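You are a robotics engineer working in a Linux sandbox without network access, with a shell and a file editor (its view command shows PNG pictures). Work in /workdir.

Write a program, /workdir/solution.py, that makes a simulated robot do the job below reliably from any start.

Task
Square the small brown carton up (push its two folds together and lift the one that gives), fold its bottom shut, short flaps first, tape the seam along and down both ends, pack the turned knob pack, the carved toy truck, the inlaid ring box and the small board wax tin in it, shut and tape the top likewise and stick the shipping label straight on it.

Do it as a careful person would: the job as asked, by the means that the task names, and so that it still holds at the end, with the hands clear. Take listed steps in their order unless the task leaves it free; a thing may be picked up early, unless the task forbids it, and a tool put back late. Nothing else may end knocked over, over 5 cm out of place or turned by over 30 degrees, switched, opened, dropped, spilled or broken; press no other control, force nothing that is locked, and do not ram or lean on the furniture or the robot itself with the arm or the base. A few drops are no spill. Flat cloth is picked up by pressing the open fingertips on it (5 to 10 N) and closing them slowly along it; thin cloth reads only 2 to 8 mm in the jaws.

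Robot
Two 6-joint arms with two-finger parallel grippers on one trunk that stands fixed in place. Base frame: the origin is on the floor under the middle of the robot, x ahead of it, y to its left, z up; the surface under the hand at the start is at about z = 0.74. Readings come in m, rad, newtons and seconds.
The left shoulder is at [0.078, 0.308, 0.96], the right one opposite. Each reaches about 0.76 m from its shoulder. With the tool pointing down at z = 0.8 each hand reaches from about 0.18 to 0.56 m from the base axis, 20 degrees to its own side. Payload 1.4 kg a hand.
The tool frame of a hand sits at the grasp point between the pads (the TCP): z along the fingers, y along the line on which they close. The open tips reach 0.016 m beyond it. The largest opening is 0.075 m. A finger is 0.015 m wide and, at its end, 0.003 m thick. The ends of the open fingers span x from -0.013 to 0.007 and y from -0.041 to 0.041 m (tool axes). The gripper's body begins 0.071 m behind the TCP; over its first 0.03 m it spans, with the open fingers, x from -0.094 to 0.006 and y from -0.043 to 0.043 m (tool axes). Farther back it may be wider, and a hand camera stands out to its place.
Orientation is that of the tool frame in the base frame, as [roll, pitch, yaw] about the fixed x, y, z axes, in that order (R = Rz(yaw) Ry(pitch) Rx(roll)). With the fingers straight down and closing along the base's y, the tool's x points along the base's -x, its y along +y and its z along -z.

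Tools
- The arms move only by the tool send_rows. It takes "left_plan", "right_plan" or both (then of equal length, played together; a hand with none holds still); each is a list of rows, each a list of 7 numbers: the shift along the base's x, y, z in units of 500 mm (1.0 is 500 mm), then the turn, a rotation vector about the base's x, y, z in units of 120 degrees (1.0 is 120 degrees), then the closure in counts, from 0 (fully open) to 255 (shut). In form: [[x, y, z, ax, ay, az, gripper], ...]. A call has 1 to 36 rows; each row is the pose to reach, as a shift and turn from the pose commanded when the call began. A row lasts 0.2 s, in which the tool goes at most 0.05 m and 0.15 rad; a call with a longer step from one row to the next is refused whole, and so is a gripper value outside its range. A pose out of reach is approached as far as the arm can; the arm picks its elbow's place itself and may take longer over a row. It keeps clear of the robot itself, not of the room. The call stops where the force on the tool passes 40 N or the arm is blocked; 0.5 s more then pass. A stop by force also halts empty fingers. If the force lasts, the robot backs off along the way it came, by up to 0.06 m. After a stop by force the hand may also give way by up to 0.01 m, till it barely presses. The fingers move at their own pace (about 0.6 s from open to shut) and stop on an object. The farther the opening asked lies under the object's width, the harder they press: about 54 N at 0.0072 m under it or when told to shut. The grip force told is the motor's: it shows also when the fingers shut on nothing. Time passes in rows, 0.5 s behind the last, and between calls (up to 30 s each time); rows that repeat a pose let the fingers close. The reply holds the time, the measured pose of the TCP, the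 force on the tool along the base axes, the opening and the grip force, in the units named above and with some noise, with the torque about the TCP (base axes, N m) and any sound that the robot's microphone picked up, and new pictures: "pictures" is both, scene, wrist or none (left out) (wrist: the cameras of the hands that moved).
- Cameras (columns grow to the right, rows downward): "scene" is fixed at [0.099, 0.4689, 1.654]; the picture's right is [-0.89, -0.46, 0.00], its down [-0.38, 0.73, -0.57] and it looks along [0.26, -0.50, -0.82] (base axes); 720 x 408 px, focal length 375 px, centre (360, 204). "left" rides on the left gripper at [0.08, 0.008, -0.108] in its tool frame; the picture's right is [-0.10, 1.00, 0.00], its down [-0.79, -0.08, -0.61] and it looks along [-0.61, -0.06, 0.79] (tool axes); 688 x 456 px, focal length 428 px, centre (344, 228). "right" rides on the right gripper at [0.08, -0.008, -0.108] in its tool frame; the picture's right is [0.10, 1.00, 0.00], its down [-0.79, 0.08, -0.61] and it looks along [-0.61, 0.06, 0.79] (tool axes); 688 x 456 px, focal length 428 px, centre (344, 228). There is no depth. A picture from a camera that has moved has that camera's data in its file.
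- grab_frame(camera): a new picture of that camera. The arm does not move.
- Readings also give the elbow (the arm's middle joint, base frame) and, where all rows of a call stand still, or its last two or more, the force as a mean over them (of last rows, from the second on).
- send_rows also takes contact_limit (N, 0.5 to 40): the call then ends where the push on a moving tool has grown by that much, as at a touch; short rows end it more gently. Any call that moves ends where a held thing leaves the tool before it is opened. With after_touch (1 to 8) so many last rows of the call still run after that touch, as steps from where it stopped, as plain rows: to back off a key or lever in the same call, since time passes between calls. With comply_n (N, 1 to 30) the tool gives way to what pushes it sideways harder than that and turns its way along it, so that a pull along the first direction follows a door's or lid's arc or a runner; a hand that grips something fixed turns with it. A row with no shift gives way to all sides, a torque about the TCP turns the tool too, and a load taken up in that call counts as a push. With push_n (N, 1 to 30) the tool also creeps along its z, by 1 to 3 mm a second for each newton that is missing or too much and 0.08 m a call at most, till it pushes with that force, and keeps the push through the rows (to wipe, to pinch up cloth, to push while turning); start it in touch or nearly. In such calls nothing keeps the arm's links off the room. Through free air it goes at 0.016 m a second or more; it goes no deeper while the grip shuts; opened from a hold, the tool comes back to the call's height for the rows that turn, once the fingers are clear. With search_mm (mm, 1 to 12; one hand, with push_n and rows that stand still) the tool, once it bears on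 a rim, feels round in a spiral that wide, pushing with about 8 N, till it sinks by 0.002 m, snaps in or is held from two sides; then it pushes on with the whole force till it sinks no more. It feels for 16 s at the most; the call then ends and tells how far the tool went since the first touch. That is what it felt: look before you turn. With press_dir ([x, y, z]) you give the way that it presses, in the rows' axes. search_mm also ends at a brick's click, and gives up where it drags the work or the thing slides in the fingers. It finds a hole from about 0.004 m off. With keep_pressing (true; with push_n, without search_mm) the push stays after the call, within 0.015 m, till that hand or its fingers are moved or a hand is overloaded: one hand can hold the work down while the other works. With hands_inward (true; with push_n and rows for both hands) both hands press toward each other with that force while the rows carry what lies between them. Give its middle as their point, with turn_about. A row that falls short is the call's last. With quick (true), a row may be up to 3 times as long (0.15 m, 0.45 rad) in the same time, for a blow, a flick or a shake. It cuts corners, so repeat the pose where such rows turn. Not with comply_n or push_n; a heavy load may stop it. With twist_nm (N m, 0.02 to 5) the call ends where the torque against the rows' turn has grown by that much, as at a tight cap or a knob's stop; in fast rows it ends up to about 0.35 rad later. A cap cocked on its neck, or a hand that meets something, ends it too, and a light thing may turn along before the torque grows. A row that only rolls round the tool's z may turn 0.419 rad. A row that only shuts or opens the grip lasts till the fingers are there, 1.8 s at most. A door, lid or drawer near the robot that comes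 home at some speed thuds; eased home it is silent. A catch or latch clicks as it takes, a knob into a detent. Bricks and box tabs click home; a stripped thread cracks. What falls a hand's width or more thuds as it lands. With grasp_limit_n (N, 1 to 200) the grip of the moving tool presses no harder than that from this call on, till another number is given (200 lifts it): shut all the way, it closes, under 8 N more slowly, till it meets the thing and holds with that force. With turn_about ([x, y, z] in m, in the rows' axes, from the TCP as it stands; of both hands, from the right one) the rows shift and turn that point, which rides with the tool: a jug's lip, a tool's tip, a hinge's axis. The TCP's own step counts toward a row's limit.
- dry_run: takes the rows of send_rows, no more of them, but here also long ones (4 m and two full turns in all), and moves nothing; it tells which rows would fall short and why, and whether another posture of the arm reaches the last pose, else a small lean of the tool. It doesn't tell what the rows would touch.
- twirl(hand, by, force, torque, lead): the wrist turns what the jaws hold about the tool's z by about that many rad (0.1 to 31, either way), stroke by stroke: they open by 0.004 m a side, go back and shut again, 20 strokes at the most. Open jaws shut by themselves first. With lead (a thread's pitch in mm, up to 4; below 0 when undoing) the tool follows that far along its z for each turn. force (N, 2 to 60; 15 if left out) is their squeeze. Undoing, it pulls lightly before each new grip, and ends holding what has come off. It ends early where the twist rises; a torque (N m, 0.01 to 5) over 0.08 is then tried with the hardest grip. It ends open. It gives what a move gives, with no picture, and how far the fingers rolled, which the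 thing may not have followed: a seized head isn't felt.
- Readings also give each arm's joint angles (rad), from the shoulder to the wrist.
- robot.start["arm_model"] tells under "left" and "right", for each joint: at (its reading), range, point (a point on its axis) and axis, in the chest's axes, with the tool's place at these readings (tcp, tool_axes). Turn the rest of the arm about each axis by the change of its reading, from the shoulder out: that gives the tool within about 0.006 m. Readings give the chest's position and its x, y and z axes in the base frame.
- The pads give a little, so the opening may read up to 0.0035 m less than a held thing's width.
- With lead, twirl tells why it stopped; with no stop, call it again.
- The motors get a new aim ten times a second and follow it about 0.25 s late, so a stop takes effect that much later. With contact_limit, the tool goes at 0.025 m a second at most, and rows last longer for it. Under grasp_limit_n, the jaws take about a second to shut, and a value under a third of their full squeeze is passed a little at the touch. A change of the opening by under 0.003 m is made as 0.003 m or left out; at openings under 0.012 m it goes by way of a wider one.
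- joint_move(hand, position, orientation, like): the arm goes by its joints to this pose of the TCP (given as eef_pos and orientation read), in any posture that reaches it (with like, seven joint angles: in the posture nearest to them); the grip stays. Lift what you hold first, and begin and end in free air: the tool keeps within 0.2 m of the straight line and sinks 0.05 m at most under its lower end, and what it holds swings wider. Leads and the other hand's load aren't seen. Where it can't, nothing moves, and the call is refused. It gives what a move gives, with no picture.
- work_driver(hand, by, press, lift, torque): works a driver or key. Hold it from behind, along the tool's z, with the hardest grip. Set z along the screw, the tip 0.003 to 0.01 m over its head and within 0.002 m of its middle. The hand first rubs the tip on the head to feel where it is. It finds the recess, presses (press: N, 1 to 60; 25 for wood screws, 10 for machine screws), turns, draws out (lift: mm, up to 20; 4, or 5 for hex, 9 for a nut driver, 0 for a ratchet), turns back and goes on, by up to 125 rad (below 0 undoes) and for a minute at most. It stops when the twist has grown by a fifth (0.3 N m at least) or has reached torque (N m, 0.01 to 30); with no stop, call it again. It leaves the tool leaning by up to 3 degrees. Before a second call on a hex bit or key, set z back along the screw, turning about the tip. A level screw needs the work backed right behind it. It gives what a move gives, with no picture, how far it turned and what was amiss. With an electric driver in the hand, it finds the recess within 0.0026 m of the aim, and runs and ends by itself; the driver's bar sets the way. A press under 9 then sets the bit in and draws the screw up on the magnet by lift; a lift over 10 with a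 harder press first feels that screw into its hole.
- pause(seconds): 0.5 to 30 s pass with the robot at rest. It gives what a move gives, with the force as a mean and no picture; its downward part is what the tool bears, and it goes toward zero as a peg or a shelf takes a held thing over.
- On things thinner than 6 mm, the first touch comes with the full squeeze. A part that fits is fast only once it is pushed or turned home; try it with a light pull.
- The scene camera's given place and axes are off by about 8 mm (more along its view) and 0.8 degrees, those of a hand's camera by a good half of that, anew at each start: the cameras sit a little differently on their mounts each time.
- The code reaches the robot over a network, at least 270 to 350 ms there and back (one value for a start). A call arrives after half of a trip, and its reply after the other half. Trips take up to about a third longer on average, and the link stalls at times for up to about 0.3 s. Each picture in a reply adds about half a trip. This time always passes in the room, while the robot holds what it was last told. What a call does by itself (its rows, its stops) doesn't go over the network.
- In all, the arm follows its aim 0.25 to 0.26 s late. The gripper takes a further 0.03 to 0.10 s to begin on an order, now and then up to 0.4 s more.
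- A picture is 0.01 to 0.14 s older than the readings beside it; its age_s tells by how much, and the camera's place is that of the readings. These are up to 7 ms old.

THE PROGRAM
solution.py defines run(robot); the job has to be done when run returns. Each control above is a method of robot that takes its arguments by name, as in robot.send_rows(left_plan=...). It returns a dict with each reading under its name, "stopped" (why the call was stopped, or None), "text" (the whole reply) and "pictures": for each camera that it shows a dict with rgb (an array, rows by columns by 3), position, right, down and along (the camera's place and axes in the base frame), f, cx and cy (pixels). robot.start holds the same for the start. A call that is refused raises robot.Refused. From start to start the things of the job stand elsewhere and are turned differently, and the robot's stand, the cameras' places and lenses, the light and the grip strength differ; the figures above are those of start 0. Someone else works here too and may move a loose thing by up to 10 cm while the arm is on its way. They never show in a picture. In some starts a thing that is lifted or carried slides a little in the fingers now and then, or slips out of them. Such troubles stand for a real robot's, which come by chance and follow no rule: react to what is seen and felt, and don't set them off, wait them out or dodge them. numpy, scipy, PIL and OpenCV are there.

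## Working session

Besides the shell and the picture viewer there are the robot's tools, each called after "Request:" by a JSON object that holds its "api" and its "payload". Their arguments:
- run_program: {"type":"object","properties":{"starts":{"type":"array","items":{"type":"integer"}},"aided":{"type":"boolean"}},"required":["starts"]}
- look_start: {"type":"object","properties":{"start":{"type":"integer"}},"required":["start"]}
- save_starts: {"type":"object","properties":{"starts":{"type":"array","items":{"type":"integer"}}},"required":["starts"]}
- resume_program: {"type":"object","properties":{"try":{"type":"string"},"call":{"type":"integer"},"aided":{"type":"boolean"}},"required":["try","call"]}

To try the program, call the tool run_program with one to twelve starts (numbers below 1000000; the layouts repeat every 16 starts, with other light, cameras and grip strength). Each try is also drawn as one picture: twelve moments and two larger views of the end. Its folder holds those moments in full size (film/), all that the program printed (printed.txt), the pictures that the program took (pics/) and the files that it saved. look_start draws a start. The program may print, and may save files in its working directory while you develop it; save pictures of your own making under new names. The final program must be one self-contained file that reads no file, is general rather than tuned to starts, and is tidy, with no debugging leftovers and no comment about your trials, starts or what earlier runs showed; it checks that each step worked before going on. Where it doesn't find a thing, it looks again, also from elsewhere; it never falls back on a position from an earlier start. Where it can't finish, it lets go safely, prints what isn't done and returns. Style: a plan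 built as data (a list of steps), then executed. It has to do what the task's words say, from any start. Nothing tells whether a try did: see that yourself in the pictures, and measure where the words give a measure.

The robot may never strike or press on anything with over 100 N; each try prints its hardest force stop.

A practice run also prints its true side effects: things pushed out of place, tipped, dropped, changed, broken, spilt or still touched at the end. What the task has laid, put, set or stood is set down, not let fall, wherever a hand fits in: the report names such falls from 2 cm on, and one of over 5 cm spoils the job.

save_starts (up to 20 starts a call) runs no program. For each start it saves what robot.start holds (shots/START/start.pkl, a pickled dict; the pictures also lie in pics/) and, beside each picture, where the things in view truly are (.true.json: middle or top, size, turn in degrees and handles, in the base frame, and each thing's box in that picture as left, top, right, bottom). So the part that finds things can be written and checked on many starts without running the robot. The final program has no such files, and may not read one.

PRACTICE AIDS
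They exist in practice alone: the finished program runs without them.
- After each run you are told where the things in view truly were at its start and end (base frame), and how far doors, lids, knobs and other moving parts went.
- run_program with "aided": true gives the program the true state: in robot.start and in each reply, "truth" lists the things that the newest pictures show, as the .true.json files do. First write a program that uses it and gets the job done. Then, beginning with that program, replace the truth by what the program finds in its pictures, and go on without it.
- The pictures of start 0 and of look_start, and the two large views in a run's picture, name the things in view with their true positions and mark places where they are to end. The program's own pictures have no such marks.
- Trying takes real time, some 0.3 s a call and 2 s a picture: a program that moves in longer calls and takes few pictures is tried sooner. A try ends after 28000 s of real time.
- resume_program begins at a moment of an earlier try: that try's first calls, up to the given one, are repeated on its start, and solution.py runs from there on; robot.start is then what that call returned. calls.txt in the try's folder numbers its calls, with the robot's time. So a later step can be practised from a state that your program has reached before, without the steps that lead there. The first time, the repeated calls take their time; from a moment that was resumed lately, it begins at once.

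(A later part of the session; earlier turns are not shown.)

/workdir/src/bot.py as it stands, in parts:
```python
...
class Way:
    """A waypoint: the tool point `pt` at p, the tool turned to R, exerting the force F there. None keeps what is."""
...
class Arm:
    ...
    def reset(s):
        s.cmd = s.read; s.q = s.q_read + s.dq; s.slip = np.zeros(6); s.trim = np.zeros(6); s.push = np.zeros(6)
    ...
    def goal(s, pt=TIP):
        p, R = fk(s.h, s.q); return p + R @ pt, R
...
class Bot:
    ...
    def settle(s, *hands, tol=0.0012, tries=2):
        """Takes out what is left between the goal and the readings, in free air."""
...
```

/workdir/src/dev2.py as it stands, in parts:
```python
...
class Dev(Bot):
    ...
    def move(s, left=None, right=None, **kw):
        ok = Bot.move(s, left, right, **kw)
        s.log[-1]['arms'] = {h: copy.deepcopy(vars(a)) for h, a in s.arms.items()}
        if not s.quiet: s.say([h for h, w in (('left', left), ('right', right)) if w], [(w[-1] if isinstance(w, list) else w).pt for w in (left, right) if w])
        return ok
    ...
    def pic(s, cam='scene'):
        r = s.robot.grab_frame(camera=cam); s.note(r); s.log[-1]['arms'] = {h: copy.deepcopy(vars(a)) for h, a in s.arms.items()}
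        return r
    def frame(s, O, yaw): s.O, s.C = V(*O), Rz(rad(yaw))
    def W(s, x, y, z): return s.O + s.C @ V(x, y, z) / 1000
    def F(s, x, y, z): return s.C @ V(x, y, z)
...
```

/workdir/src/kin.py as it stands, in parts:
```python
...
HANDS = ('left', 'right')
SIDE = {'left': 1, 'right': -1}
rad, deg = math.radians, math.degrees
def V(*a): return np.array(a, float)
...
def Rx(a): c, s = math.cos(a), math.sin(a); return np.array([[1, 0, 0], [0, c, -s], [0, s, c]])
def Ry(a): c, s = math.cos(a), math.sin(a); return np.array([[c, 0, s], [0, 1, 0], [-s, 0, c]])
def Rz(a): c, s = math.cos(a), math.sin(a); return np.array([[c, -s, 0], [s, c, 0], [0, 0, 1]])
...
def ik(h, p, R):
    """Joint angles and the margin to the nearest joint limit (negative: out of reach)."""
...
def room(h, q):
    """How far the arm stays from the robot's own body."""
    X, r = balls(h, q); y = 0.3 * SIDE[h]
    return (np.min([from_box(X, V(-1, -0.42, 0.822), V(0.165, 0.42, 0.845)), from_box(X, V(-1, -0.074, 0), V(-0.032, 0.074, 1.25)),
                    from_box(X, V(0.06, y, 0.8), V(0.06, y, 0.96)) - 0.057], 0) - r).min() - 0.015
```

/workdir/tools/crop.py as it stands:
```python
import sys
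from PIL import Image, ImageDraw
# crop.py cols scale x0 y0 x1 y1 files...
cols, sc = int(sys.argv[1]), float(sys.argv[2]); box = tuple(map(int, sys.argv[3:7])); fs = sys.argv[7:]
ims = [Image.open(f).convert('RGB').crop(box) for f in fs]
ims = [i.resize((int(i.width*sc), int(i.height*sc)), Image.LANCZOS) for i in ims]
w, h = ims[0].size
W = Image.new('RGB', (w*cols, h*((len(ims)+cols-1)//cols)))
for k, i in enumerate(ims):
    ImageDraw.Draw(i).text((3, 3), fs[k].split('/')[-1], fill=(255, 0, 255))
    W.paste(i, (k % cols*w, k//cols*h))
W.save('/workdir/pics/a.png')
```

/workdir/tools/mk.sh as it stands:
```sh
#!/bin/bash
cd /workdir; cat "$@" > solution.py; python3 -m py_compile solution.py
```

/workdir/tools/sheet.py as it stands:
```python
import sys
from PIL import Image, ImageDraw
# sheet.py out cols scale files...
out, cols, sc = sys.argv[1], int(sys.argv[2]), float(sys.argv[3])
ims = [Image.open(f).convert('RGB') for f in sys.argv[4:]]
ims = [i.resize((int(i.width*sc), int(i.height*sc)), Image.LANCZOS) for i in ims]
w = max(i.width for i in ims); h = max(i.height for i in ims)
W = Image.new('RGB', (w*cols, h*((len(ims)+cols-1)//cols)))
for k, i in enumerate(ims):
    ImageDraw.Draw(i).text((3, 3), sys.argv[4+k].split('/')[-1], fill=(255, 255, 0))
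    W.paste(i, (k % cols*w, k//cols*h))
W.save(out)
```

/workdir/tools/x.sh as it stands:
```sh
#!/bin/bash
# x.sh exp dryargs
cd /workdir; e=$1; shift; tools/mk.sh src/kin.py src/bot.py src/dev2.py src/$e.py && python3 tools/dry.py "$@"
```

Request:
{"api": "resume_program", "payload": {"try": "020_start9", "call": 43, "aided": true}}

```text
start 9: the program ran to its end; ended at 133 s after 12 calls; force stops 0; side effects: none; picture: runs/021_start9/film.png
truly, at the start (base frame, m): small brown carton middle [0.464, -0.133, 0.742], turned -95.0 degrees; turned knob pack middle [0.32, 0.332, 0.758], turned -18.0 degrees; small brown carton inside top [0.419, -0.129, 0.818], turned -95.0 degrees; carved toy truck middle [0.323, 0.158, 0.759], turned -51.0 degrees; inlaid ring box middle [0.426, 0.146, 0.759], turned -104.0 degrees; small board wax tin middle [0.573, 0.263, 0.755], turned -50.0 degrees; shipping label middle [0.575, 0.106, 0.815], turned -115.0 degrees; small brown carton left bottom flap middle [0.382, -0.091, 0.748], turned to 0.0 degrees (shut 90.0, open 0.0); small brown carton front bottom flap middle [0.375, -0.125, 0.742], turned to 0.0 degrees (shut 90.0, open 0.0); small brown carton left wall middle [0.467, -0.098, 0.748], turned to 2.0 degrees (shut 90.0, open 0.0); small brown carton back bottom flap middle [0.362, -0.274, 0.751], turned to 0.0 degrees (shut 90.0, open 0.0); small brown carton left top flap middle [0.552, -0.106, 0.748], turned to 0.0 degrees (shut 90.0, open 0.0); small brown carton back wall middle [0.45, -0.283, 0.751], turned to 178.0 degrees (shut 90.0, open 0.0); small brown carton front top flap middle [0.552, -0.141, 0.742], turned to 0.0 degrees (shut 90.0, open 0.0); label feeder middle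 [0.599, 0.095, 0.777], turned -115.0 degrees; small brown carton back top flap middle [0.538, -0.291, 0.751], turned to 0.0 degrees (shut 90.0, open 0.0)
truly, at the end (base frame, m): small brown carton middle [0.366, 0.002, 0.742], turned -89.0 degrees; turned knob pack middle [0.32, 0.332, 0.758], turned -18.0 degrees; carved toy truck middle [0.323, 0.162, 0.759], turned -48.0 degrees; inlaid ring box middle [0.426, 0.149, 0.759], turned -102.0 degrees; small board wax tin middle [0.573, 0.263, 0.755], turned -50.0 degrees; shipping label middle [0.575, 0.106, 0.815], turned -115.0 degrees; small brown carton back wall middle [0.367, -0.03, 0.892], turned to 102.4 degrees (shut 90.0, open 0.0); small brown carton right wall middle [0.368, -0.125, 0.817], turned to 77.6 degrees (shut 90.0, open 0.0); small brown carton back top flap middle [0.456, -0.028, 0.893], turned to -1.0 degrees (shut 90.0, open 0.0); small brown carton right top flap middle [0.453, -0.124, 0.816], turned to 0.0 degrees (shut 90.0, open 0.0); small brown carton left wall middle [0.365, 0.098, 0.817], turned to 77.6 degrees (shut 90.0, open 0.0); small brown carton left top flap middle [0.45, 0.099, 0.817], turned to 1.4 degrees (shut 90.0, open 0.0); small brown carton right bottom flap middle [0.283, -0.127, 0.816], turned to -0.5 degrees (shut 90.0, open 0.0); small brown carton back bottom flap middle [0.278, -0.031, 0.893], turned to -0.8 degrees (shut 90.0, open 0.0); small brown carton left bottom flap middle [0.28, 0.096, 0.817], turned to 0.9 degrees (shut 90.0, open 0.0); small brown carton front top flap middle [0.455, 0.004, 0.742], turned to 0.3 degrees (shut 90.0, open 0.0)
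truly, parts that move: small brown carton left bottom flap turns from 90 (shut) to 0 (open) degrees: 0 at the start, 0 to 0.9 on the way, 0.9 at the end; small brown carton front bottom flap turns from 90 (shut) to 0 (open) degrees: 0 at the start, 0 to 0 on the way, -0 at the end; small brown carton left wall turns from 90 (shut) to 0 (open) degrees: 2 at the start, 2 to 87 on the way, 77.6 at the end; small brown carton back bottom flap turns from 90 (shut) to 0 (open) degrees: 0 at the start, -0.9 to 0 on the way, -0.8 at the end; small brown carton left top flap turns from 90 (shut) to 0 (open) degrees: 0 at the start, 0 to 1.4 on the way, 1.4 at the end; small brown carton back wall turns from 90 (shut) to 0 (open) degrees: 178 at the start, 93 to 178 on the way, 102.4 at the end; small brown carton front top flap turns from 90 (shut) to 0 (open) degrees: 0 at the start, 0 to 0.4 on the way, 0.3 at the end; small brown carton back top flap turns from 90 (shut) to 0 (open) degrees: 0 at the start, -1.3 to 0 on the way, -1 at the end
#44 l [2 -170 222] F[-1 -1 -3] bb=-1 bt=-1 lb=1 lW=87 rb=-0 rW=87 c[491 -127 742] -96 t0
#45 l [-148 -0 209] F[-1 -5 1] r [150 0 197] F[1 3 -0] bb=-1 bt=-1 lb=1 lt=1 lW=87 rb=-0 rW=87 c[491 -127 742] -96 t0
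#47 l [-120 -2 145] F[0 -0 3] r [134 -1 134] F[1 0 1] bb=-1 bt=-1 lb=1 lt=1 lW=87 rb=-0 rW=87 c[491 -127 742] -96 t0
#48 l [-114 9 145] F[-4 -6 12] r [131 1 85] F[-0 -1 2] bb=-1 bt=-1 lb=1 lt=1 lW=84 rb=-0 rW=84 c[492 -127 742] -96 t0
#49 l [-114 9 141] F[-4 -12 21] r [131 2 85] F[2 -0 2] bb=-1 bt=-1 lb=1 lt=1 lW=84 rb=-0 rW=84 c[493 -128 742] -97 t0
#50 l [-115 8 132] F[-4 -14 29] gap 72.5 r [131 0 84] F[1 2 -2] bb=-1 bt=-1 lb=1 lt=1 lW=84 rb=-0 rW=84 c[493 -128 742] -97 t0
#51 l [-107 9 140] F[-15 -14 25] r [128 4 84] F[9 0 -0] bb=-1 bt=-1 lb=1 lt=1 lW=86 rb=-0 rW=86 c[496 -134 742] -96 t0
#53 l [-182 -131 166] F[-1 1 -4] r [33 -101 173] F[1 2 -1] bb=-1 bt=-1 lb=1 lt=1 lW=63 rb=-0 rW=63 c[380 -37 786] -85 t24
#54 l [-175 -125 184] F[0 -2 0] r [27 -100 176] F[1 -3 0] bb=-1 bt=-1 lb=1 lt=1 lW=78 rb=-0 rW=78 c[366 2 742] -89 t0
```

```bash
cd /workdir; cat > src/e10.py <<'E'
def make(robot): return Dev(robot, 9, ('020_start9', 43))
def clamp(C, h, rho, piv=-35):
    s = SIDE[h]; z = V(s, 0, 0); x = V(0, -1, 0)
    return C @ Rx(rad(rho)) @ np.c_[x, np.cross(z, x), z] @ Ry(rad(piv))
def both(c, C, rho, d, f=0, **k):
    return {h: Way(c + C @ V(-SIDE[h] * d, 0, 0), clamp(C, h, rho), 0, F=C @ V(SIDE[h] * f, 0, 0), **k) for h in HANDS}
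def seq(*L): return {h: [w[h] for w in L] for h in HANDS}
def main(b):
    b.frame((0.491, -0.127, 0.74), -96); W, F = b.W, b.F
    b.left.reset()
    b.move(left=Way(W(0, -170, 220)))
    up = V(0, 0, 1); c0 = W(5, 0, 95); r = -70
    b.move(left=[Way(W(-100, -150, 230), clamp(b.C, 'left', -45), 0, joints=True), Way(W(-150, 0, 200), clamp(b.C, 'left', r))], right=Way(W(150, 0, 200), clamp(b.C, 'right', r), 0, joints=True))
    b.move(**both(c0, b.C, r, 0.13), hold=1); b.settle(*HANDS)
    b.move(**both(c0, b.C, r, 0.1135, 4), step=0.005, hold=2)
    C1 = Rz(rad(-90)); c1 = V(0.36, -0.06, 0.835)
    b.move(**seq(both(c0 + up * 0.02, b.C, r, 0.1135, 4), both(c1 + up * 0.02, C1, r, 0.1135, 4)), step=0.015, hold=1)
    b.pic()
    b.move(**both(c1 - up * 0.003, C1, r, 0.1135, 4), step=0.01, hold=1)
    b.move(**both(c1, C1, r, 0.13), step=0.01, hold=1)
    c1 = V(0.36, -0.06, 0.822); r = -27
    b.move(**both(c1, C1, r, 0.13), hold=1); b.settle(*HANDS)
    b.move(**both(c1, C1, r, 0.1135, 4), step=0.005, hold=2)
    c2 = V(0.37, -0.03, 0.905)
    b.move(**seq(both(c1 + up * 0.02, C1, r, 0.1135, 4), both(c2, C1, r - 15, 0.1135, 4)), step=0.015, hold=1)
    b.move(**seq(*[both(c2, C1, r - k, 0.1135, 4) for k in (30, 45, 60, 75, 90)]), turn=0.08, hold=1)
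    b.pic()
E
tools/x.sh e10 020_start9 43
```

```text
#53 l [-183 -154 96] F[1 -0 -1] r [77 -123 85] F[-0 0 -2] bb=-1 bt=-1 rb=-0 rW=87 c[491 -127 742] -96 t0
TROUBLE the left arm cannot reach [0.36  0.07  0.822] [ 0.23  0.88  2.69 -1.64  0.83  1.71]
```

Request:
{"api": "resume_program", "payload": {"try": "020_start9", "call": 43, "aided": true}}

```text
start 9: the program ran to its end; ended at 126 s after 10 calls; force stops 0; side effects: none; picture: runs/022_start9/film.png
truly, at the start (base frame, m): small brown carton middle [0.464, -0.133, 0.742], turned -95.0 degrees; turned knob pack middle [0.32, 0.332, 0.758], turned -18.0 degrees; small brown carton inside top [0.419, -0.129, 0.818], turned -95.0 degrees; carved toy truck middle [0.323, 0.158, 0.759], turned -51.0 degrees; inlaid ring box middle [0.426, 0.146, 0.759], turned -104.0 degrees; small board wax tin middle [0.573, 0.263, 0.755], turned -50.0 degrees; shipping label middle [0.575, 0.106, 0.815], turned -115.0 degrees; small brown carton left bottom flap middle [0.382, -0.091, 0.748], turned to 0.0 degrees (shut 90.0, open 0.0); small brown carton front bottom flap middle [0.375, -0.125, 0.742], turned to 0.0 degrees (shut 90.0, open 0.0); small brown carton left wall middle [0.467, -0.098, 0.748], turned to 2.0 degrees (shut 90.0, open 0.0); small brown carton back bottom flap middle [0.362, -0.274, 0.751], turned to 0.0 degrees (shut 90.0, open 0.0); small brown carton left top flap middle [0.552, -0.106, 0.748], turned to 0.0 degrees (shut 90.0, open 0.0); small brown carton back wall middle [0.45, -0.283, 0.751], turned to 178.0 degrees (shut 90.0, open 0.0); small brown carton front top flap middle [0.552, -0.141, 0.742], turned to 0.0 degrees (shut 90.0, open 0.0); label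 feeder middle [0.599, 0.095, 0.777], turned -115.0 degrees; small brown carton back top flap middle [0.538, -0.291, 0.751], turned to 0.0 degrees (shut 90.0, open 0.0)
truly, at the end (base frame, m): small brown carton middle [0.458, -0.061, 0.742], turned -98.0 degrees; carved toy truck middle [0.323, 0.158, 0.759], turned -51.0 degrees; inlaid ring box middle [0.426, 0.146, 0.759], turned -104.0 degrees; small board wax tin middle [0.573, 0.263, 0.755], turned -50.0 degrees; shipping label middle [0.575, 0.106, 0.815], turned -115.0 degrees; small brown carton right bottom flap middle [0.356, -0.169, 0.818], turned to -0.5 degrees (shut 90.0, open 0.0); small brown carton left bottom flap middle [0.388, 0.052, 0.818], turned to 1.5 degrees (shut 90.0, open 0.0); small brown carton right wall middle [0.441, -0.181, 0.818], turned to 82.8 degrees (shut 90.0, open 0.0); small brown carton left wall middle [0.473, 0.041, 0.818], turned to 82.8 degrees (shut 90.0, open 0.0); small brown carton back bottom flap middle [0.367, -0.066, 0.895], turned to -0.9 degrees (shut 90.0, open 0.0); small brown carton front bottom flap middle [0.37, -0.048, 0.742], turned to 0.0 degrees (shut 90.0, open 0.0); small brown carton back wall middle [0.455, -0.079, 0.894], turned to 97.2 degrees (shut 90.0, open 0.0); small brown carton right top flap middle [0.525, -0.193, 0.818], turned to 0.0 degrees (shut 90.0, open 0.0); small brown carton left top flap middle [0.556, 0.027, 0.818], turned to 2.3 degrees (shut 90.0, open 0.0); small brown carton back top flap middle [0.543, -0.092, 0.895], turned to -1.1 degrees (shut 90.0, open 0.0); label feeder middle [0.599, 0.095, 0.777], turned -115.0 degrees
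truly, parts that move: small brown carton left bottom flap turns from 90 (shut) to 0 (open) degrees: 0 at the start, 0 to 1.8 on the way, 1.5 at the end; small brown carton front bottom flap turns from 90 (shut) to 0 (open) degrees: 0 at the start, 0 to 0 on the way, 0 at the end; small brown carton left wall turns from 90 (shut) to 0 (open) degrees: 2 at the start, 2 to 87 on the way, 82.8 at the end; small brown carton back bottom flap turns from 90 (shut) to 0 (open) degrees: 0 at the start, -0.9 to 0 on the way, -0.9 at the end; small brown carton left top flap turns from 90 (shut) to 0 (open) degrees: 0 at the start, 0 to 2.3 on the way, 2.3 at the end; small brown carton back wall turns from 90 (shut) to 0 (open) degrees: 178 at the start, 93 to 178 on the way, 97.2 at the end; small brown carton front top flap turns from 90 (shut) to 0 (open) degrees: 0 at the start, 0 to 0.4 on the way, 0.4 at the end; small brown carton back top flap turns from 90 (shut) to 0 (open) degrees: 0 at the start, -1.3 to 0 on the way, -1.1 at the end
#44 l [2 -170 222] F[-1 -1 -3] bb=-1 bt=-1 lb=1 lW=87 rb=-0 rW=87 c[491 -127 742] -96 t0
#45 l [-147 -2 207] F[-0 -7 0] r [150 0 198] F[1 2 0] bb=-1 bt=-1 lb=1 lt=1 lW=87 rb=-0 rW=87 c[491 -127 742] -96 t0
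#46 l [-123 -3 103] F[0 -1 2] r [135 -1 94] F[1 -1 2] bb=-1 bt=-1 lb=1 lt=1 lW=87 rb=-0 rW=87 c[491 -127 742] -96 t0
#47 l [-125 -0 101] F[-2 -2 6] r [135 -0 95] F[0 1 1] bb=-1 bt=-1 lb=1 lt=1 lW=87 rb=-0 rW=87 c[491 -127 742] -96 t0
#48 l [-125 -0 101] F[-2 -2 8] bb=-1 bt=-1 lb=1 lt=1 lW=87 rb=-0 rW=87 c[491 -127 742] -96 t0
#49 l [-117 2 101] F[-10 -5 5] r [120 1 94] F[7 2 -2] bb=-1 bt=-1 lb=1 lt=1 lW=85 rb=-0 rW=85 c[493 -122 742] -95 t0
#50 l [-157 -154 127] F[0 2 -2] r [55 -132 116] F[3 2 -1] bb=-1 lb=2 lt=2 lW=58 rb=-0 rW=58 c[457 -54 778] -99 t19
#52 l [-157 -153 105] F[-1 0 1] r [54 -133 93] F[1 -1 0] bb=-1 bt=-1 lb=2 lt=2 lW=58 rb=-0 rW=58 c[457 -54 775] -99 t18
#53 l [-180 -156 99] F[0 2 -1] r [77 -124 98] F[-1 -0 0] bb=-1 bt=-1 lb=2 lt=2 lW=83 rb=-0 rW=83 c[458 -61 742] -98 t0
TROUBLE the left arm cannot reach [0.36  0.07  0.822] [ 0.23  0.88  2.69 -1.64  0.83  1.71]
```

```bash
cd /workdir; ls runs/022_start9/film runs/022_start9/pics; python3 tools/crop.py 4 1.3 130 20 490 340 $(ls runs/022_start9/film/*.png | tail -8)
```

```text
runs/022_start9/film:
00_92s.png
01_92s.png
02_100s.png
03_100s.png
04_113s.png
05_113s.png
06_119s.png
07_119s.png
08_123s.png
09_123s.png
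10_126s.png
11_126s.png

runs/022_start9/pics:
073_scene.json
073_scene.png
```

View /workdir/pics/a.png

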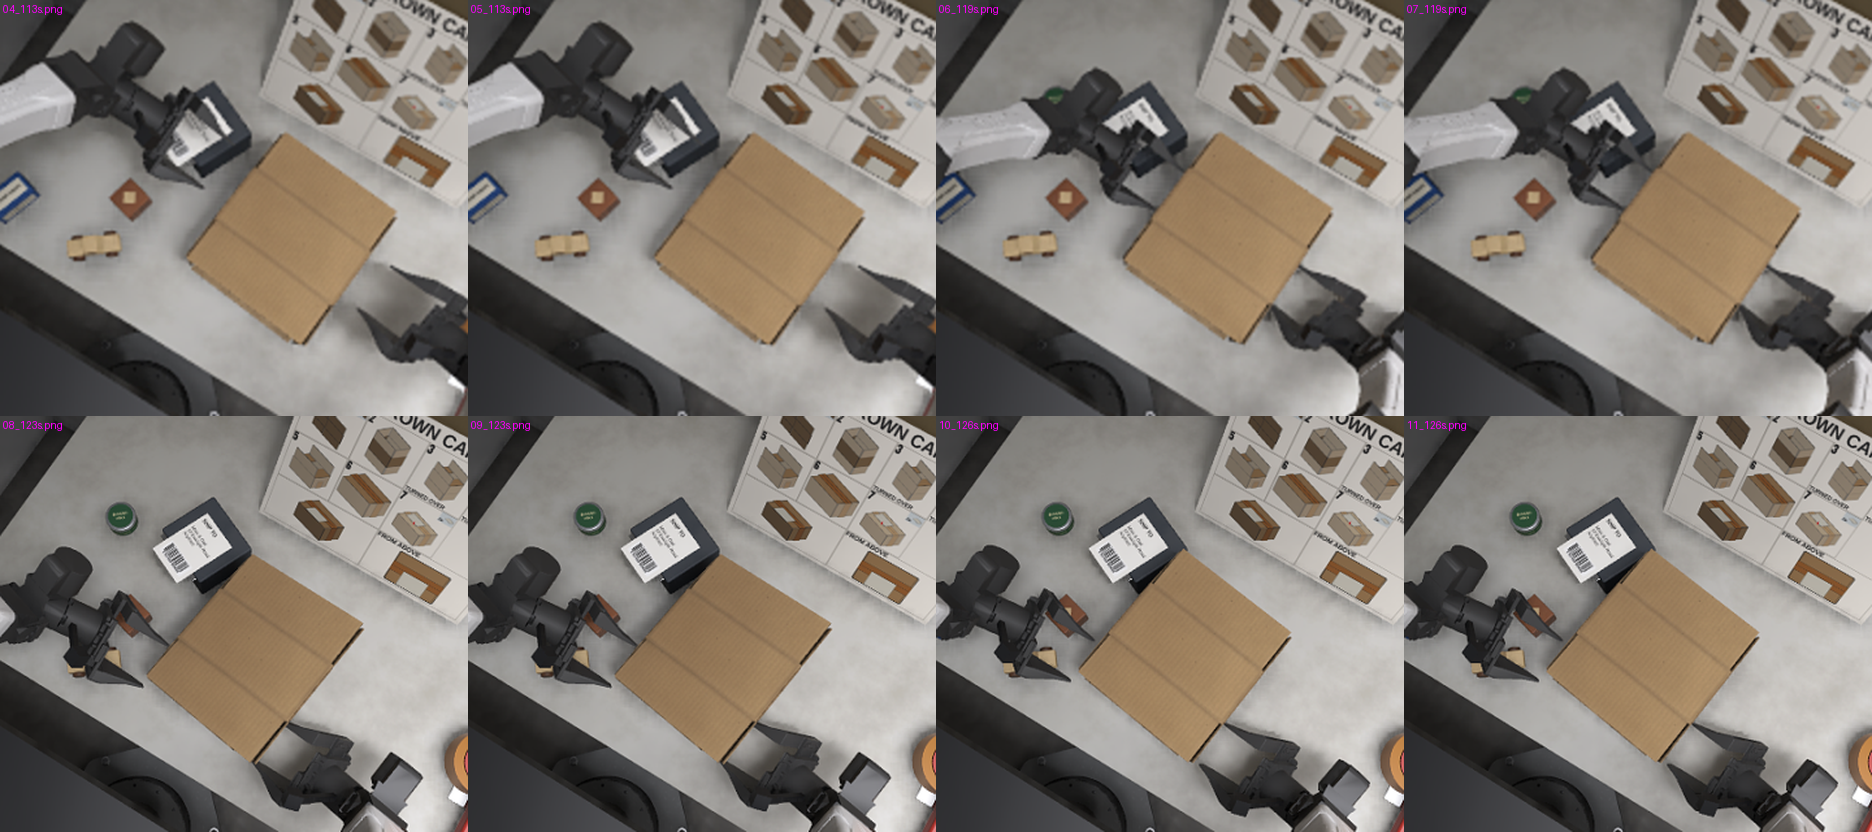

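```bash
cd /workdir; cat > src/e10.py <<'E'
def make(robot): return Dev(robot, 9, ('022_start9', 45))
def clamp(C, h, rho, piv=-35):
    s = SIDE[h]; z = V(s, 0, 0); x = V(0, -1, 0)
    return C @ Rx(rad(rho)) @ np.c_[x, np.cross(z, x), z] @ Ry(rad(piv))
def both(c, C, rho, d, f=0, **k):
    return {h: Way(c + C @ V(-SIDE[h] * d, 0, 0), clamp(C, h, rho), 0, F=C @ V(SIDE[h] * f, 0, 0), **k) for h in HANDS}
def seq(*L): return {h: [w[h] for w in L] for h in HANDS}
def main(b):
    b.frame((0.491, -0.127, 0.74), -96); W, F = b.W, b.F
    up = V(0, 0, 1); c0 = W(10, 0, 112); r = -70
    b.move(**both(c0, b.C, r, 0.13), hold=1); b.settle(*HANDS)
    b.move(**both(c0, b.C, r, 0.1135, 3), step=0.005, hold=2)
    C1 = Rz(rad(-90)); c1 = V(0.40, -0.07, 0.852)
    b.move(**seq(both(c0 + V(-0.02, 0, 0.02), b.C, r, 0.1135, 3), both(c0 + V(-0.09, 0, 0.02), b.C, r, 0.1135, 3), both(c1 + up * 0.02, C1, r, 0.1135, 3)), step=0.015, hold=1)
    b.move(**both(c1 - up * 0.003, C1, r, 0.1135, 3), step=0.01, hold=1)
    b.move(**both(c1, C1, r, 0.13), step=0.01, hold=1)
    c1 = V(0.40, -0.072, 0.83); r = -30
    b.move(**both(c1, C1, r, 0.13), hold=1); b.settle(*HANDS)
    b.move(**both(c1, C1, r, 0.1135, 3), step=0.005, hold=2)
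    c2 = V(0.37, -0.04, 0.91)
    b.move(**seq(both(c1 + up * 0.02, C1, r, 0.1135, 3), both(c2, C1, r - 15, 0.1135, 3)), step=0.015, hold=1)
    b.move(**seq(*[both(c2, C1, r - k, 0.1135, 3) for k in (30, 45, 60, 75, 90)]), turn=0.08, hold=1)
    b.pic()
E
tools/x.sh e10 022_start9 45
```

```text
dry ok
```

Request:
{"api": "resume_program", "payload": {"try": "022_start9", "call": 68, "aided": true}}

```text
refused: call: 1 to 53 in that try
```

```bash
cd /workdir; tail -14 runs/022_start9/calls.txt | cut -c1-150; tail -3 runs/018_start9/calls.txt | cut -c1-150;  tail -8 runs/020_start9/calls.txt | cut -c1-150
```

```text
40 92.5 s send_rows
41 99.5 s send_rows
42 101.5 s send_rows
43 103.3 s send_rows
44 104.7 s send_rows
45 112.6 s send_rows
46 114.4 s send_rows
47 115.7 s send_rows
48 116.9 s send_rows
49 119.0 s send_rows
50 122.6 s send_rows
51 122.9 s grab_frame
52 124.7 s send_rows
53 126.3 s send_rows
39 88.2 s send_rows
40 92.5 s send_rows
41 99.5 s send_rows
40 92.5 s send_rows
41 99.5 s send_rows
42 101.5 s send_rows
43 103.3 s send_rows
44 110.7 s send_rows
45 111.0 s grab_frame
46 113.4 s send_rows
47 114.4 s send_rows
```

Request:
{"api": "resume_program", "payload": {"try": "022_start9", "call": 45, "aided": true}}

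```text
start 9: the program ran to its end; ended at 142 s after 14 calls; force stops 0; side effects: gp carton right is still touched; gp carton right bottom is still touched; picture: runs/023_start9/film.png
truly, at the start (base frame, m): small brown carton middle [0.464, -0.133, 0.742], turned -95.0 degrees; turned knob pack middle [0.32, 0.332, 0.758], turned -18.0 degrees; small brown carton inside top [0.419, -0.129, 0.818], turned -95.0 degrees; carved toy truck middle [0.323, 0.158, 0.759], turned -51.0 degrees; inlaid ring box middle [0.426, 0.146, 0.759], turned -104.0 degrees; small board wax tin middle [0.573, 0.263, 0.755], turned -50.0 degrees; shipping label middle [0.575, 0.106, 0.815], turned -115.0 degrees; small brown carton left bottom flap middle [0.382, -0.091, 0.748], turned to 0.0 degrees (shut 90.0, open 0.0); small brown carton front bottom flap middle [0.375, -0.125, 0.742], turned to 0.0 degrees (shut 90.0, open 0.0); small brown carton left wall middle [0.467, -0.098, 0.748], turned to 2.0 degrees (shut 90.0, open 0.0); small brown carton back bottom flap middle [0.362, -0.274, 0.751], turned to 0.0 degrees (shut 90.0, open 0.0); small brown carton left top flap middle [0.552, -0.106, 0.748], turned to 0.0 degrees (shut 90.0, open 0.0); small brown carton back wall middle [0.45, -0.283, 0.751], turned to 178.0 degrees (shut 90.0, open 0.0); small brown carton front top flap middle [0.552, -0.141, 0.742], turned to 0.0 degrees (shut 90.0, open 0.0); label feeder middle [0.599, 0.095, 0.777], turned -115.0 degrees; small brown carton back top flap middle [0.538, -0.291, 0.751], turned to 0.0 degrees (shut 90.0, open 0.0)
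truly, at the end (base frame, m): small brown carton middle [0.452, -0.056, 0.805], turned -90.0 degrees; turned knob pack middle [0.32, 0.332, 0.758], turned -18.0 degrees; carved toy truck middle [0.323, 0.158, 0.759], turned -51.0 degrees; inlaid ring box middle [0.447, 0.138, 0.759], turned -111.0 degrees; small board wax tin middle [0.573, 0.263, 0.755], turned -50.0 degrees; shipping label middle [0.575, 0.106, 0.815], turned -115.0 degrees; small brown carton right bottom flap middle [0.369, -0.138, 0.945], turned to 1.6 degrees (shut 90.0, open 0.0); small brown carton right wall middle [0.454, -0.14, 0.943], turned to 61.4 degrees (shut 90.0, open 0.0); small brown carton back bottom flap middle [0.366, -0.037, 0.959], turned to -1.0 degrees (shut 90.0, open 0.0); small brown carton back wall middle [0.455, -0.038, 0.957], turned to 118.6 degrees (shut 90.0, open 0.0); small brown carton front bottom flap middle [0.363, -0.055, 0.806], turned to -0.1 degrees (shut 90.0, open 0.0); small brown carton right top flap middle [0.539, -0.14, 0.942], turned to 0.0 degrees (shut 90.0, open 0.0); small brown carton back top flap middle [0.544, -0.039, 0.956], turned to -1.1 degrees (shut 90.0, open 0.0); small brown carton front top flap middle [0.541, -0.057, 0.803], turned to 0.1 degrees (shut 90.0, open 0.0); label feeder middle [0.599, 0.095, 0.777], turned -115.0 degrees; red tape gun middle [0.476, -0.512, 0.769], turned 0.0 degrees
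truly, parts that move: small brown carton left bottom flap turns from 90 (shut) to 0 (open) degrees: 0 at the start, 0 to 4.1 on the way, 1.4 at the end; small brown carton front bottom flap turns from 90 (shut) to 0 (open) degrees: 0 at the start, -0.1 to 0.2 on the way, -0.1 at the end; small brown carton left wall turns from 90 (shut) to 0 (open) degrees: 2 at the start, 2 to 90.6 on the way, 61.4 at the end; small brown carton back bottom flap turns from 90 (shut) to 0 (open) degrees: 0 at the start, -1 to 0 on the way, -1 at the end; small brown carton left top flap turns from 90 (shut) to 0 (open) degrees: 0 at the start, 0 to 4.7 on the way, 4.7 at the end; small brown carton back wall turns from 90 (shut) to 0 (open) degrees: 178 at the start, 89.5 to 178 on the way, 118.6 at the end; small brown carton front top flap turns from 90 (shut) to 0 (open) degrees: 0 at the start, 0 to 0.4 on the way, 0.1 at the end; small brown carton back top flap turns from 90 (shut) to 0 (open) degrees: 0 at the start, -1.3 to 0 on the way, -1.1 at the end
#46 l [-118 -3 121] F[-1 0 0] r [140 -1 111] F[-0 -0 1] bb=-1 bt=-1 lb=1 lt=1 lW=86 rb=-0 rW=86 c[491 -127 742] -96 t0
#47 l [-121 0 111] F[0 -0 -0] r [140 -1 111] F[-1 -2 1] bb=-1 bt=-1 lb=1 lt=1 lW=86 rb=-0 rW=86 c[491 -127 742] -96 t0
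#48 l [-120 2 113] F[0 -3 -1] r [140 2 113] F[0 -1 -1] bb=-1 bt=-1 lb=1 lt=1 lW=86 rb=-0 rW=86 c[491 -127 742] -96 t0
#49 l [-93 -7 116] F[-2 -2 0] r [120 -1 109] F[3 2 -2] bb=-1 bt=-1 lb=1 lt=1 lW=58 rb=-0 rW=58 c[496 -121 773] -93 t17
#50 l [-149 -112 148] F[0 2 -1] r [62 -89 133] F[2 -1 0] bb=-1 lb=3 lt=3 lW=64 rb=1 rW=64 c[481 -76 793] -88 t28
#51 l [-149 -112 128] F[-0 -0 2] r [62 -88 110] F[1 -0 2] bb=-1 lb=3 lt=2 lW=59 rb=1 rW=59 c[472 -68 785] -93 t23
#52 l [-173 -115 119] F[0 2 -1] r [83 -82 114] F[-2 -2 1] bb=-1 bt=-1 lb=2 lt=2 lW=81 rb=1 rW=81 c[462 -64 742] -98 t0
#53 l [-172 -112 100] F[-0 -0 2] r [85 -83 88] F[-1 1 1] bb=-1 bt=-1 lb=2 lt=2 lW=79 rb=1 rW=79 c[462 -65 742] -97 t0
#54 l [-174 -112 91] F[-0 0 0] r [83 -84 89] F[1 2 -2] bb=-1 bt=-1 lb=4 lt=2 lW=79 rb=1 rW=79 c[462 -65 742] -97 t0
#55 l [-174 -110 88] F[-1 -1 -0] r [85 -80 91] F[-0 -0 -2] bb=-1 bt=-1 lb=3 lt=2 lW=80 rb=1 rW=80 c[463 -66 742] -97 t0
#56 l [-164 -104 86] F[-8 -1 0] r [73 -83 93] F[8 0 2] bb=-1 bt=-1 lb=3 lt=2 lW=91 rb=3 rW=90 c[453 -77 742] -93 t0
#57 l [-180 -147 176] F[-1 -0 -2] r [36 -122 172] F[1 0 -4] bb=-1 lb=4 lt=2 lW=68 rb=2 rW=68 c[450 -59 793] -94 t28
#58 l [-179 -143 181] F[0 -3 0] r [36 -122 172] F[2 -4 0] bb=-1 lb=1 lt=5 lW=61 rb=2 rW=61 c[452 -56 805] -90 t35
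```

```bash
cd /workdir; cat > src/e10.py <<'E'
def make(robot): return Dev(robot, 9, ('022_start9', 49))
def clamp(C, h, rho, piv=-35):
    s = SIDE[h]; z = V(s, 0, 0); x = V(0, -1, 0)
    return C @ Rx(rad(rho)) @ np.c_[x, np.cross(z, x), z] @ Ry(rad(piv))
def both(c, C, rho, d, f=0, **k):
    return {h: Way(c + C @ V(-SIDE[h] * d, 0, 0), clamp(C, h, rho), 0, F=C @ V(SIDE[h] * f, 0, 0), **k) for h in HANDS}
def seq(*L): return {h: [w[h] for w in L] for h in HANDS}
def main(b):
    b.frame((0.491, -0.127, 0.74), -96); W, F = b.W, b.F
    r = -70
    for p in ((10, -5, 97), (15, -15, 97), (20, -30, 97), (20, -50, 97), (20, -50, 107), (20, -50, 117), (20, -50, 137)):
        b.move(**both(W(*p), b.C, r, 0.1135, 5), step=0.01, hold=1)
    b.move(left=Way(F=b.F(5, 0, 0)), hold=10)
E
tools/x.sh e10 022_start9 49
```

```text
dry ok
```

Request:
{"api": "resume_program", "payload": {"try": "022_start9", "call": 49, "aided": true}}

```text
start 9: the program ran to its end; ended at 132 s after 8 calls; force stops 0; side effects: gp carton right is still touched; gp carton left bottom is still touched; gp carton right bottom is still touched; picture: runs/024_start9/film.png
truly, at the start (base frame, m): small brown carton middle [0.464, -0.133, 0.742], turned -95.0 degrees; turned knob pack middle [0.32, 0.332, 0.758], turned -18.0 degrees; small brown carton inside top [0.419, -0.129, 0.818], turned -95.0 degrees; carved toy truck middle [0.323, 0.158, 0.759], turned -51.0 degrees; inlaid ring box middle [0.426, 0.146, 0.759], turned -104.0 degrees; small board wax tin middle [0.573, 0.263, 0.755], turned -50.0 degrees; shipping label middle [0.575, 0.106, 0.815], turned -115.0 degrees; small brown carton left bottom flap middle [0.382, -0.091, 0.748], turned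 to 0.0 degrees (shut 90.0, open 0.0); small brown carton front bottom flap middle [0.375, -0.125, 0.742], turned to 0.0 degrees (shut 90.0, open 0.0); small brown carton left wall middle [0.467, -0.098, 0.748], turned to 2.0 degrees (shut 90.0, open 0.0); small brown carton back bottom flap middle [0.362, -0.274, 0.751], turned to 0.0 degrees (shut 90.0, open 0.0); small brown carton left top flap middle [0.552, -0.106, 0.748], turned to 0.0 degrees (shut 90.0, open 0.0); small brown carton back wall middle [0.45, -0.283, 0.751], turned to 178.0 degrees (shut 90.0, open 0.0); small brown carton front top flap middle [0.552, -0.141, 0.742], turned to 0.0 degrees (shut 90.0, open 0.0); label feeder middle [0.599, 0.095, 0.777], turned -115.0 degrees; small brown carton back top flap middle [0.538, -0.291, 0.751], turned to 0.0 degrees (shut 90.0, open 0.0)
truly, at the end (base frame, m): small brown carton middle [0.459, -0.108, 0.777], turned -89.0 degrees; turned knob pack middle [0.32, 0.332, 0.758], turned -18.0 degrees; carved toy truck middle [0.323, 0.158, 0.759], turned -51.0 degrees; inlaid ring box middle [0.426, 0.146, 0.759], turned -104.0 degrees; small board wax tin middle [0.573, 0.263, 0.755], turned -50.0 degrees; shipping label middle [0.575, 0.106, 0.815], turned -115.0 degrees; small brown carton right wall middle [0.461, -0.239, 0.884], turned to 51.8 degrees (shut 90.0, open 0.0); small brown carton right bottom flap middle [0.377, -0.24, 0.884], turned to -0.4 degrees (shut 90.0, open 0.0); small brown carton left wall middle [0.458, -0.027, 0.815], turned to 51.8 degrees (shut 90.0, open 0.0); small brown carton left bottom flap middle [0.373, -0.029, 0.815], turned to 0.9 degrees (shut 90.0, open 0.0); small brown carton back wall middle [0.46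, -0.157, 0.922], turned to 128.2 degrees (shut 90.0, open 0.0); small brown carton back bottom flap middle [0.371, -0.158, 0.922], turned to -0.9 degrees (shut 90.0, open 0.0); small brown carton left top flap middle [0.543, -0.026, 0.815], turned to 1.3 degrees (shut 90.0, open 0.0); small brown carton right top flap middle [0.546, -0.237, 0.884], turned to 0.0 degrees (shut 90.0, open 0.0); small brown carton back top flap middle [0.549, -0.155, 0.923], turned to -1.2 degrees (shut 90.0, open 0.0); small brown carton front bottom flap middle [0.37, -0.11, 0.777], turned to 0.0 degrees (shut 90.0, open 0.0)
truly, parts that move: small brown carton left bottom flap turns from 90 (shut) to 0 (open) degrees: 0 at the start, 0 to 0.9 on the way, 0.9 at the end; small brown carton front bottom flap turns from 90 (shut) to 0 (open) degrees: 0 at the start, 0 to 0 on the way, 0 at the end; small brown carton left wall turns from 90 (shut) to 0 (open) degrees: 2 at the start, 2 to 87 on the way, 51.8 at the end; small brown carton back bottom flap turns from 90 (shut) to 0 (open) degrees: 0 at the start, -0.9 to 0 on the way, -0.9 at the end; small brown carton left top flap turns from 90 (shut) to 0 (open) degrees: 0 at the start, 0 to 1.3 on the way, 1.3 at the end; small brown carton back wall turns from 90 (shut) to 0 (open) degrees: 178 at the start, 93 to 178 on the way, 128.2 at the end; small brown carton front top flap turns from 90 (shut) to 0 (open) degrees: 0 at the start, 0 to 0.4 on the way, 0.4 at the end; small brown carton back top flap turns from 90 (shut) to 0 (open) degrees: 0 at the start, -1.3 to 0 on the way, -1.2 at the end
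#50 l [-84 -17 103] F[1 4 -1] r [118 -10 93] F[3 2 -1] bb=-1 lb=1 lt=1 lW=49 rb=-0 rW=49 c[499 -116 773] -91 t16
#51 l [-82 -27 104] F[-1 2 -1] r [117 -23 94] F[1 2 -3] bb=-1 lb=1 lt=1 lW=48 rb=-0 rW=48 c[490 -114 775] -91 t18
#52 l [-77 -43 106] F[-1 3 -2] r [123 -37 95] F[2 2 -1] bb=-1 lb=1 lt=1 lW=48 rb=-0 rW=48 c[474 -115 774] -91 t17
#53 l [-78 -61 108] F[-1 2 -1] r [123 -58 96] F[3 3 -3] bb=-1 lb=1 lt=1 lW=48 rb=-0 rW=48 c[458 -112 774] -91 t17
#54 l [-78 -62 118] F[-0 2 -1] r [122 -58 104] F[1 0 -2] bb=-1 lb=1 lt=1 lW=49 rb=-0 rW=49 c[456 -111 775] -91 t17
#55 l [-78 -63 126] F[-1 0 -2] r [124 -56 116] F[0 -0 -1] bb=-1 lb=1 lt=1 lW=49 rb=-0 rW=49 c[456 -108 775] -91 t18
#56 l [-77 -60 149] F[-1 -0 -1] r [123 -55 136] F[1 -0 -2] bb=-1 bt=-1 lb=1 lt=1 lW=52 rW=52 c[459 -108 777] -89 t19
#57 l [-76 -60 150] F[-1 -1 -1] bb=-1 bt=-1 lb=1 lt=1 lW=52 rW=52 c[459 -108 777] -89 t19
```

```bash
cd /workdir; cat > /tmp/g3.py <<'E'
import sys; sys.path.insert(0,'/workdir/src')
from kin import *
def pinch(C,rho,g,roll):
    z=V(1,0,0); x=V(0,-1,0); B=np.c_[x,np.cross(z,x),z]
    return C@Rx(rad(rho))@B@Ry(rad(-g))@Rz(rad(roll))
def mg(h,p,R):
    q,m=ik(h,p,R); return min(deg(m),room(h,q)*1000) if m>0 else deg(m)
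for (x,y,yaw) in ((0.33,-0.2,-90),(0.40,-0.2,-90),(0.46,-0.2,-90),(0.33,-0.1,-90),(0.40,-0.1,-90),(0.46,-0.1,-90),(0.36,-0.2,-115),(0.44,-0.2,-115),(0.36,-0.2,-65),(0.44,-0.2,-65)):
  C=Rz(rad(yaw)); print(x,y,yaw)
  for h in HANDS:
   for roll in (0,180):
    o=''
    for g in range(45,136,15):
        ms=[]
        for a,r in ((0,-10),(30,-35),(60,-65),(90,-95)):
            low=0.126*math.sin(rad(a))+0.0785*math.cos(rad(a))
            G=V(x,y,0.74+low)+C@Rx(rad(-a))@V(0,-0.115,0.077)
            ms.append(mg(h,G,pinch(C,r,g,roll)))
        if min(ms)>-12: o+=f' {g}:'+'/'.join(f'{m:.0f}' for m in ms)
    if o: print('  ',h[0],roll,o)
E
python3 /tmp/g3.py
```

```text
0.33 -0.2 -90
   r 0  105:-9/24/33/5
0.4 -0.2 -90
0.46 -0.2 -90
0.33 -0.1 -90
   l 180  45:7/48/63/21 60:8/52/42/-7
   r 0  90:6/36/23/-7 105:7/35/35/5 120:-11/25/45/16
0.4 -0.1 -90
   l 0  60:8/-3/-11/-10
   l 180  45:9/53/50/-9
0.46 -0.1 -90
   l 0  45:5/5/-6/-9
0.36 -0.2 -115
   r 0  90:13/34/20/-2 105:8/39/33/10 120:2/27/45/21
0.44 -0.2 -115
   r 0  120:-3/33/47/11
   r 180  105:-5/-4/-2/4
0.36 -0.2 -65
   l 180  45:7/33/16/10
   r 0  60:-11/26/30/0
   r 180  105:-4/30/26/-6
0.44 -0.2 -65
```

```bash
cd /workdir; cat > src/e10.py <<'E'
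def make(robot): return Dev(robot, 9, ('022_start9', 44))
def pinch(C, rho, g, roll):
    z = V(1, 0, 0); x = V(0, -1, 0)
    return C @ Rx(rad(rho)) @ np.c_[x, np.cross(z, x), z] @ Ry(rad(-g)) @ Rz(rad(roll))
O3 = V(0, 0, 0)
def main(b):
    b.frame((0.491, -0.127, 0.74), -96); W, F = b.W, b.F
    R = pinch(b.C, -8, 45, 180)
    b.move(left=Way(W(-100, -150, 280), None, 120), right=Way(W(300, -100, 250)))
    b.move(left=Way(W(-80, -190, 200), R, 120, pt=O3, joints=True))
    b.move(left=Way(W(-45, -165, 156), R, pt=O3), hold=1); b.settle('left')
    b.pic('left')
    b.move(left=Way(W(8, -114, 155), R, pt=O3), step=0.015, hold=1)
    b.move(left=Way(grip=255, pt=O3), hold=3)
    def at(x, y, yaw, a, r, up=0):
        C = Rz(rad(yaw)); low = 0.126 * math.sin(rad(a)) + 0.0785 * math.cos(rad(a))
        return Way(V(x, y, 0.74 + low + up) + C @ Rx(rad(-a)) @ V(0, -0.114, 0.077), pinch(C, r, 45, 180), pt=O3)
    b.move(left=at(0.40, -0.125, -90, 0, -8), step=0.015, hold=1)
    for a, r in ((20, -20), (40, -42), (60, -66), (75, -80), (90, -90)):
        b.move(left=at(0.40 - a / 90 * 0.05, -0.125, -90, a, r), step=0.015, hold=1)
    b.pic()
    b.move(left=Way(grip=120, pt=O3), hold=3)
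    p, R = b.left.goal(O3)
    b.move(left=Way(p - R[:, 2] * 0.06, pt=O3), hold=1)
    b.pic()
E
tools/x.sh e10 022_start9 44
```

```text
TROUBLE the right arm cannot reach [ 0.36  -0.415  0.99 ] [-0.52  0.54  1.1   1.7   1.18 -0.51]
```

```bash
cd /workdir; sed -i 's/right=Way(W(300, -100, 250))/right=Way(V(0.36, -0.42, 0.99), tool(-20, 30), joints=True)/' src/e10.py; tools/x.sh e10 022_start9 44
```

```text
#46 l [-78 -195 191] F[-1 -1 -3] bb=-1 bt=-1 lb=1 lW=87 rb=-0 rW=87 c[491 -127 742] -96 t0
TROUBLE the left arm cannot reach [ 0.332 -0.065  0.896] [ 1.1   0.64  2.56 -1.53  1.77 -1.45]
```

```bash
cd /workdir; sed -i 's/pinch(b.C, -8, 45, 180)/pinch(b.C, -18, 45, 180)/; s/-90, 0, -8)/-90, 0, -18)/; s/(20, -20)/(20, -25)/' src/e10.py; tools/x.sh e10 022_start9 44
```

```text
dry ok
```

Request:
{"api": "resume_program", "payload": {"try": "022_start9", "call": 44, "aided": true}}

```text
start 9: the program ran to its end; ended at 136 s after 18 calls; force stops 0; side effects: none; picture: runs/025_start9/film.png
truly, at the start (base frame, m): small brown carton middle [0.464, -0.133, 0.742], turned -95.0 degrees; turned knob pack middle [0.32, 0.332, 0.758], turned -18.0 degrees; small brown carton inside top [0.419, -0.129, 0.818], turned -95.0 degrees; carved toy truck middle [0.323, 0.158, 0.759], turned -51.0 degrees; inlaid ring box middle [0.426, 0.146, 0.759], turned -104.0 degrees; small board wax tin middle [0.573, 0.263, 0.755], turned -50.0 degrees; shipping label middle [0.575, 0.106, 0.815], turned -115.0 degrees; small brown carton left bottom flap middle [0.382, -0.091, 0.748], turned to 0.0 degrees (shut 90.0, open 0.0); small brown carton front bottom flap middle [0.375, -0.125, 0.742], turned to 0.0 degrees (shut 90.0, open 0.0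); small brown carton left wall middle [0.467, -0.098, 0.748], turned to 2.0 degrees (shut 90.0, open 0.0); small brown carton back bottom flap middle [0.362, -0.274, 0.751], turned to 0.0 degrees (shut 90.0, open 0.0); small brown carton left top flap middle [0.552, -0.106, 0.748], turned to 0.0 degrees (shut 90.0, open 0.0); small brown carton back wall middle [0.45, -0.283, 0.751], turned to 178.0 degrees (shut 90.0, open 0.0); small brown carton front top flap middle [0.552, -0.141, 0.742], turned to 0.0 degrees (shut 90.0, open 0.0); label feeder middle [0.599, 0.095, 0.777], turned -115.0 degrees; small brown carton back top flap middle [0.538, -0.291, 0.751], turned to 0.0 degrees (shut 90.0, open 0.0)
truly, at the end (base frame, m): small brown carton middle [0.279, -0.099, 0.866], turned -90.0 degrees; turned knob pack middle [0.32, 0.332, 0.758], turned -18.0 degrees; small brown carton inside top [0.356, -0.099, 0.911], turned -90.0 degrees; carved toy truck middle [0.323, 0.158, 0.759], turned -51.0 degrees; inlaid ring box middle [0.426, 0.146, 0.759], turned -104.0 degrees; small board wax tin middle [0.573, 0.263, 0.755], turned -50.0 degrees; shipping label middle [0.575, 0.106, 0.815], turned -115.0 degrees; small brown carton back bottom flap middle [0.432, -0.116, 0.955], turned to -0.9 degrees (shut 90.0, open 0.0); small brown carton left bottom flap middle [0.356, 0.004, 0.951], turned to 0.9 degrees (shut 90.0, open 0.0); small brown carton back wall middle [0.432, -0.116, 0.866], turned to 96.6 degrees (shut 90.0, open 0.0); small brown carton right bottom flap middle [0.355, -0.219, 0.951], turned to -0.5 degrees (shut 90.0, open 0.0); small brown carton front bottom flap middle [0.279, -0.099, 0.955], turned to 0.1 degrees (shut 90.0, open 0.0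); small brown carton left wall middle [0.356, 0.005, 0.866], turned to 83.4 degrees (shut 90.0, open 0.0); small brown carton right wall middle [0.355, -0.219, 0.866], turned to 83.4 degrees (shut 90.0, open 0.0); small brown carton back top flap middle [0.433, -0.116, 0.778], turned to -1.2 degrees (shut 90.0, open 0.0); small brown carton left top flap middle [0.356, 0.004, 0.782], turned to 1.3 degrees (shut 90.0, open 0.0)
truly, parts that move: small brown carton left bottom flap turns from 90 (shut) to 0 (open) degrees: 0 at the start, 0 to 0.9 on the way, 0.9 at the end; small brown carton front bottom flap turns from 90 (shut) to 0 (open) degrees: 0 at the start, 0 to 0.1 on the way, 0.1 at the end; small brown carton left wall turns from 90 (shut) to 0 (open) degrees: 2 at the start, 2 to 87 on the way, 83.4 at the end; small brown carton back bottom flap turns from 90 (shut) to 0 (open) degrees: 0 at the start, -13.4 to 0 on the way, -0.9 at the end; small brown carton left top flap turns from 90 (shut) to 0 (open) degrees: 0 at the start, 0 to 1.3 on the way, 1.3 at the end; small brown carton back wall turns from 90 (shut) to 0 (open) degrees: 178 at the start, 93 to 178 on the way, 96.6 at the end; small brown carton front top flap turns from 90 (shut) to 0 (open) degrees: 0 at the start, 0 to 0.4 on the way, 0.4 at the end; small brown carton back top flap turns from 90 (shut) to 0 (open) degrees: 0 at the start, -1.3 to 0 on the way, -1.2 at the end
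#45 l [-96 -153 286] F[-1 0 -1] gap 40.1 r [306 -98 250] F[-1 1 1] bb=-1 bt=-1 lb=1 lt=1 lW=87 rb=-0 rW=87 c[491 -127 742] -96 t0
#46 l [-77 -191 207] F[2 0 -1] gap 40.1 bb=-1 bt=-1 lb=1 lt=1 lW=87 rb=-0 rW=87 c[491 -127 742] -96 t0
#47 l [-42 -166 164] F[-1 -1 3] gap 40.1 bb=-1 bt=-1 lb=1 lt=1 lW=87 rb=-0 rW=87 c[491 -127 742] -96 t0
#48 l [-34 -156 153] F[0 -0 2] gap 40.1 bb=-1 bt=-1 lb=1 lt=1 lW=87 rb=-0 rW=87 c[491 -127 742] -96 t0
#49 l [-32 -155 154] F[-1 -1 2] gap 40.1 bb=-1 bt=-1 lb=1 lt=1 lW=87 rb=-0 rW=87 c[491 -127 742] -96 t0
#51 l [12 -115 165] F[-1 -1 1] gap 40.1 bb=-1 bt=-1 lb=1 lt=1 lW=87 rb=-0 rW=87 c[491 -127 742] -96 t0
#52 l [16 -111 180] F[-0 -0 1] gap 2.6 bb=-11 bt=-1 lb=1 lt=1 lW=86 rb=-0 rW=86 c[486 -127 744] -96 t3
#53 l [25 -201 177] F[1 2 -0] gap 2.6 bb=-13 bt=-1 lb=1 lW=85 rb=-0 rW=85 c[401 -110 742] -90 t1
#54 l [20 -182 234] F[1 -0 -3] gap 2.6 bb=-5 bt=-1 lb=1 lW=85 rb=-0 rW=85 c[361 -104 782] -90 t20
#55 l [16 -151 277] F[-1 -1 -2] gap 2.6 bb=-3 bt=-1 lb=1 lW=84 rb=-0 rW=84 c[328 -103 821] -89 t39
#56 l [12 -116 289] F[-2 -2 -3] gap 2.6 bb=-3 bt=-1 lb=1 lW=84 rb=-0 rW=84 c[285 -100 858] -90 t63
#57 l [9 -88 275] F[-1 -2 -2] gap 2.6 bb=-3 bt=-1 lb=1 lW=84 rb=-0 rW=84 c[275 -99 870] -90 t77
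#58 l [7 -63 249] F[-4 -4 -3] gap 2.6 bb=-1 bt=-1 lb=1 lW=84 rb=-0 rW=84 c[278 -100 872] -90 t88
#60 l [7 -63 249] F[-3 -4 -1] gap 39.6 bb=-1 bt=-1 lb=1 lt=1 lW=83 rb=-0 rW=83 c[279 -99 866] -90 t90
#61 l [-34 -66 285] F[-0 0 -1] gap 39.6 bb=-1 bt=-1 lb=1 lt=1 lW=83 rb=-0 rW=83 c[279 -99 866] -90 t90
```

```bash
cd /workdir; python3 tools/sheet.py pics/a.png 3 0.85 runs/025_start9/pics/*.png
```

```text
(no output)
```

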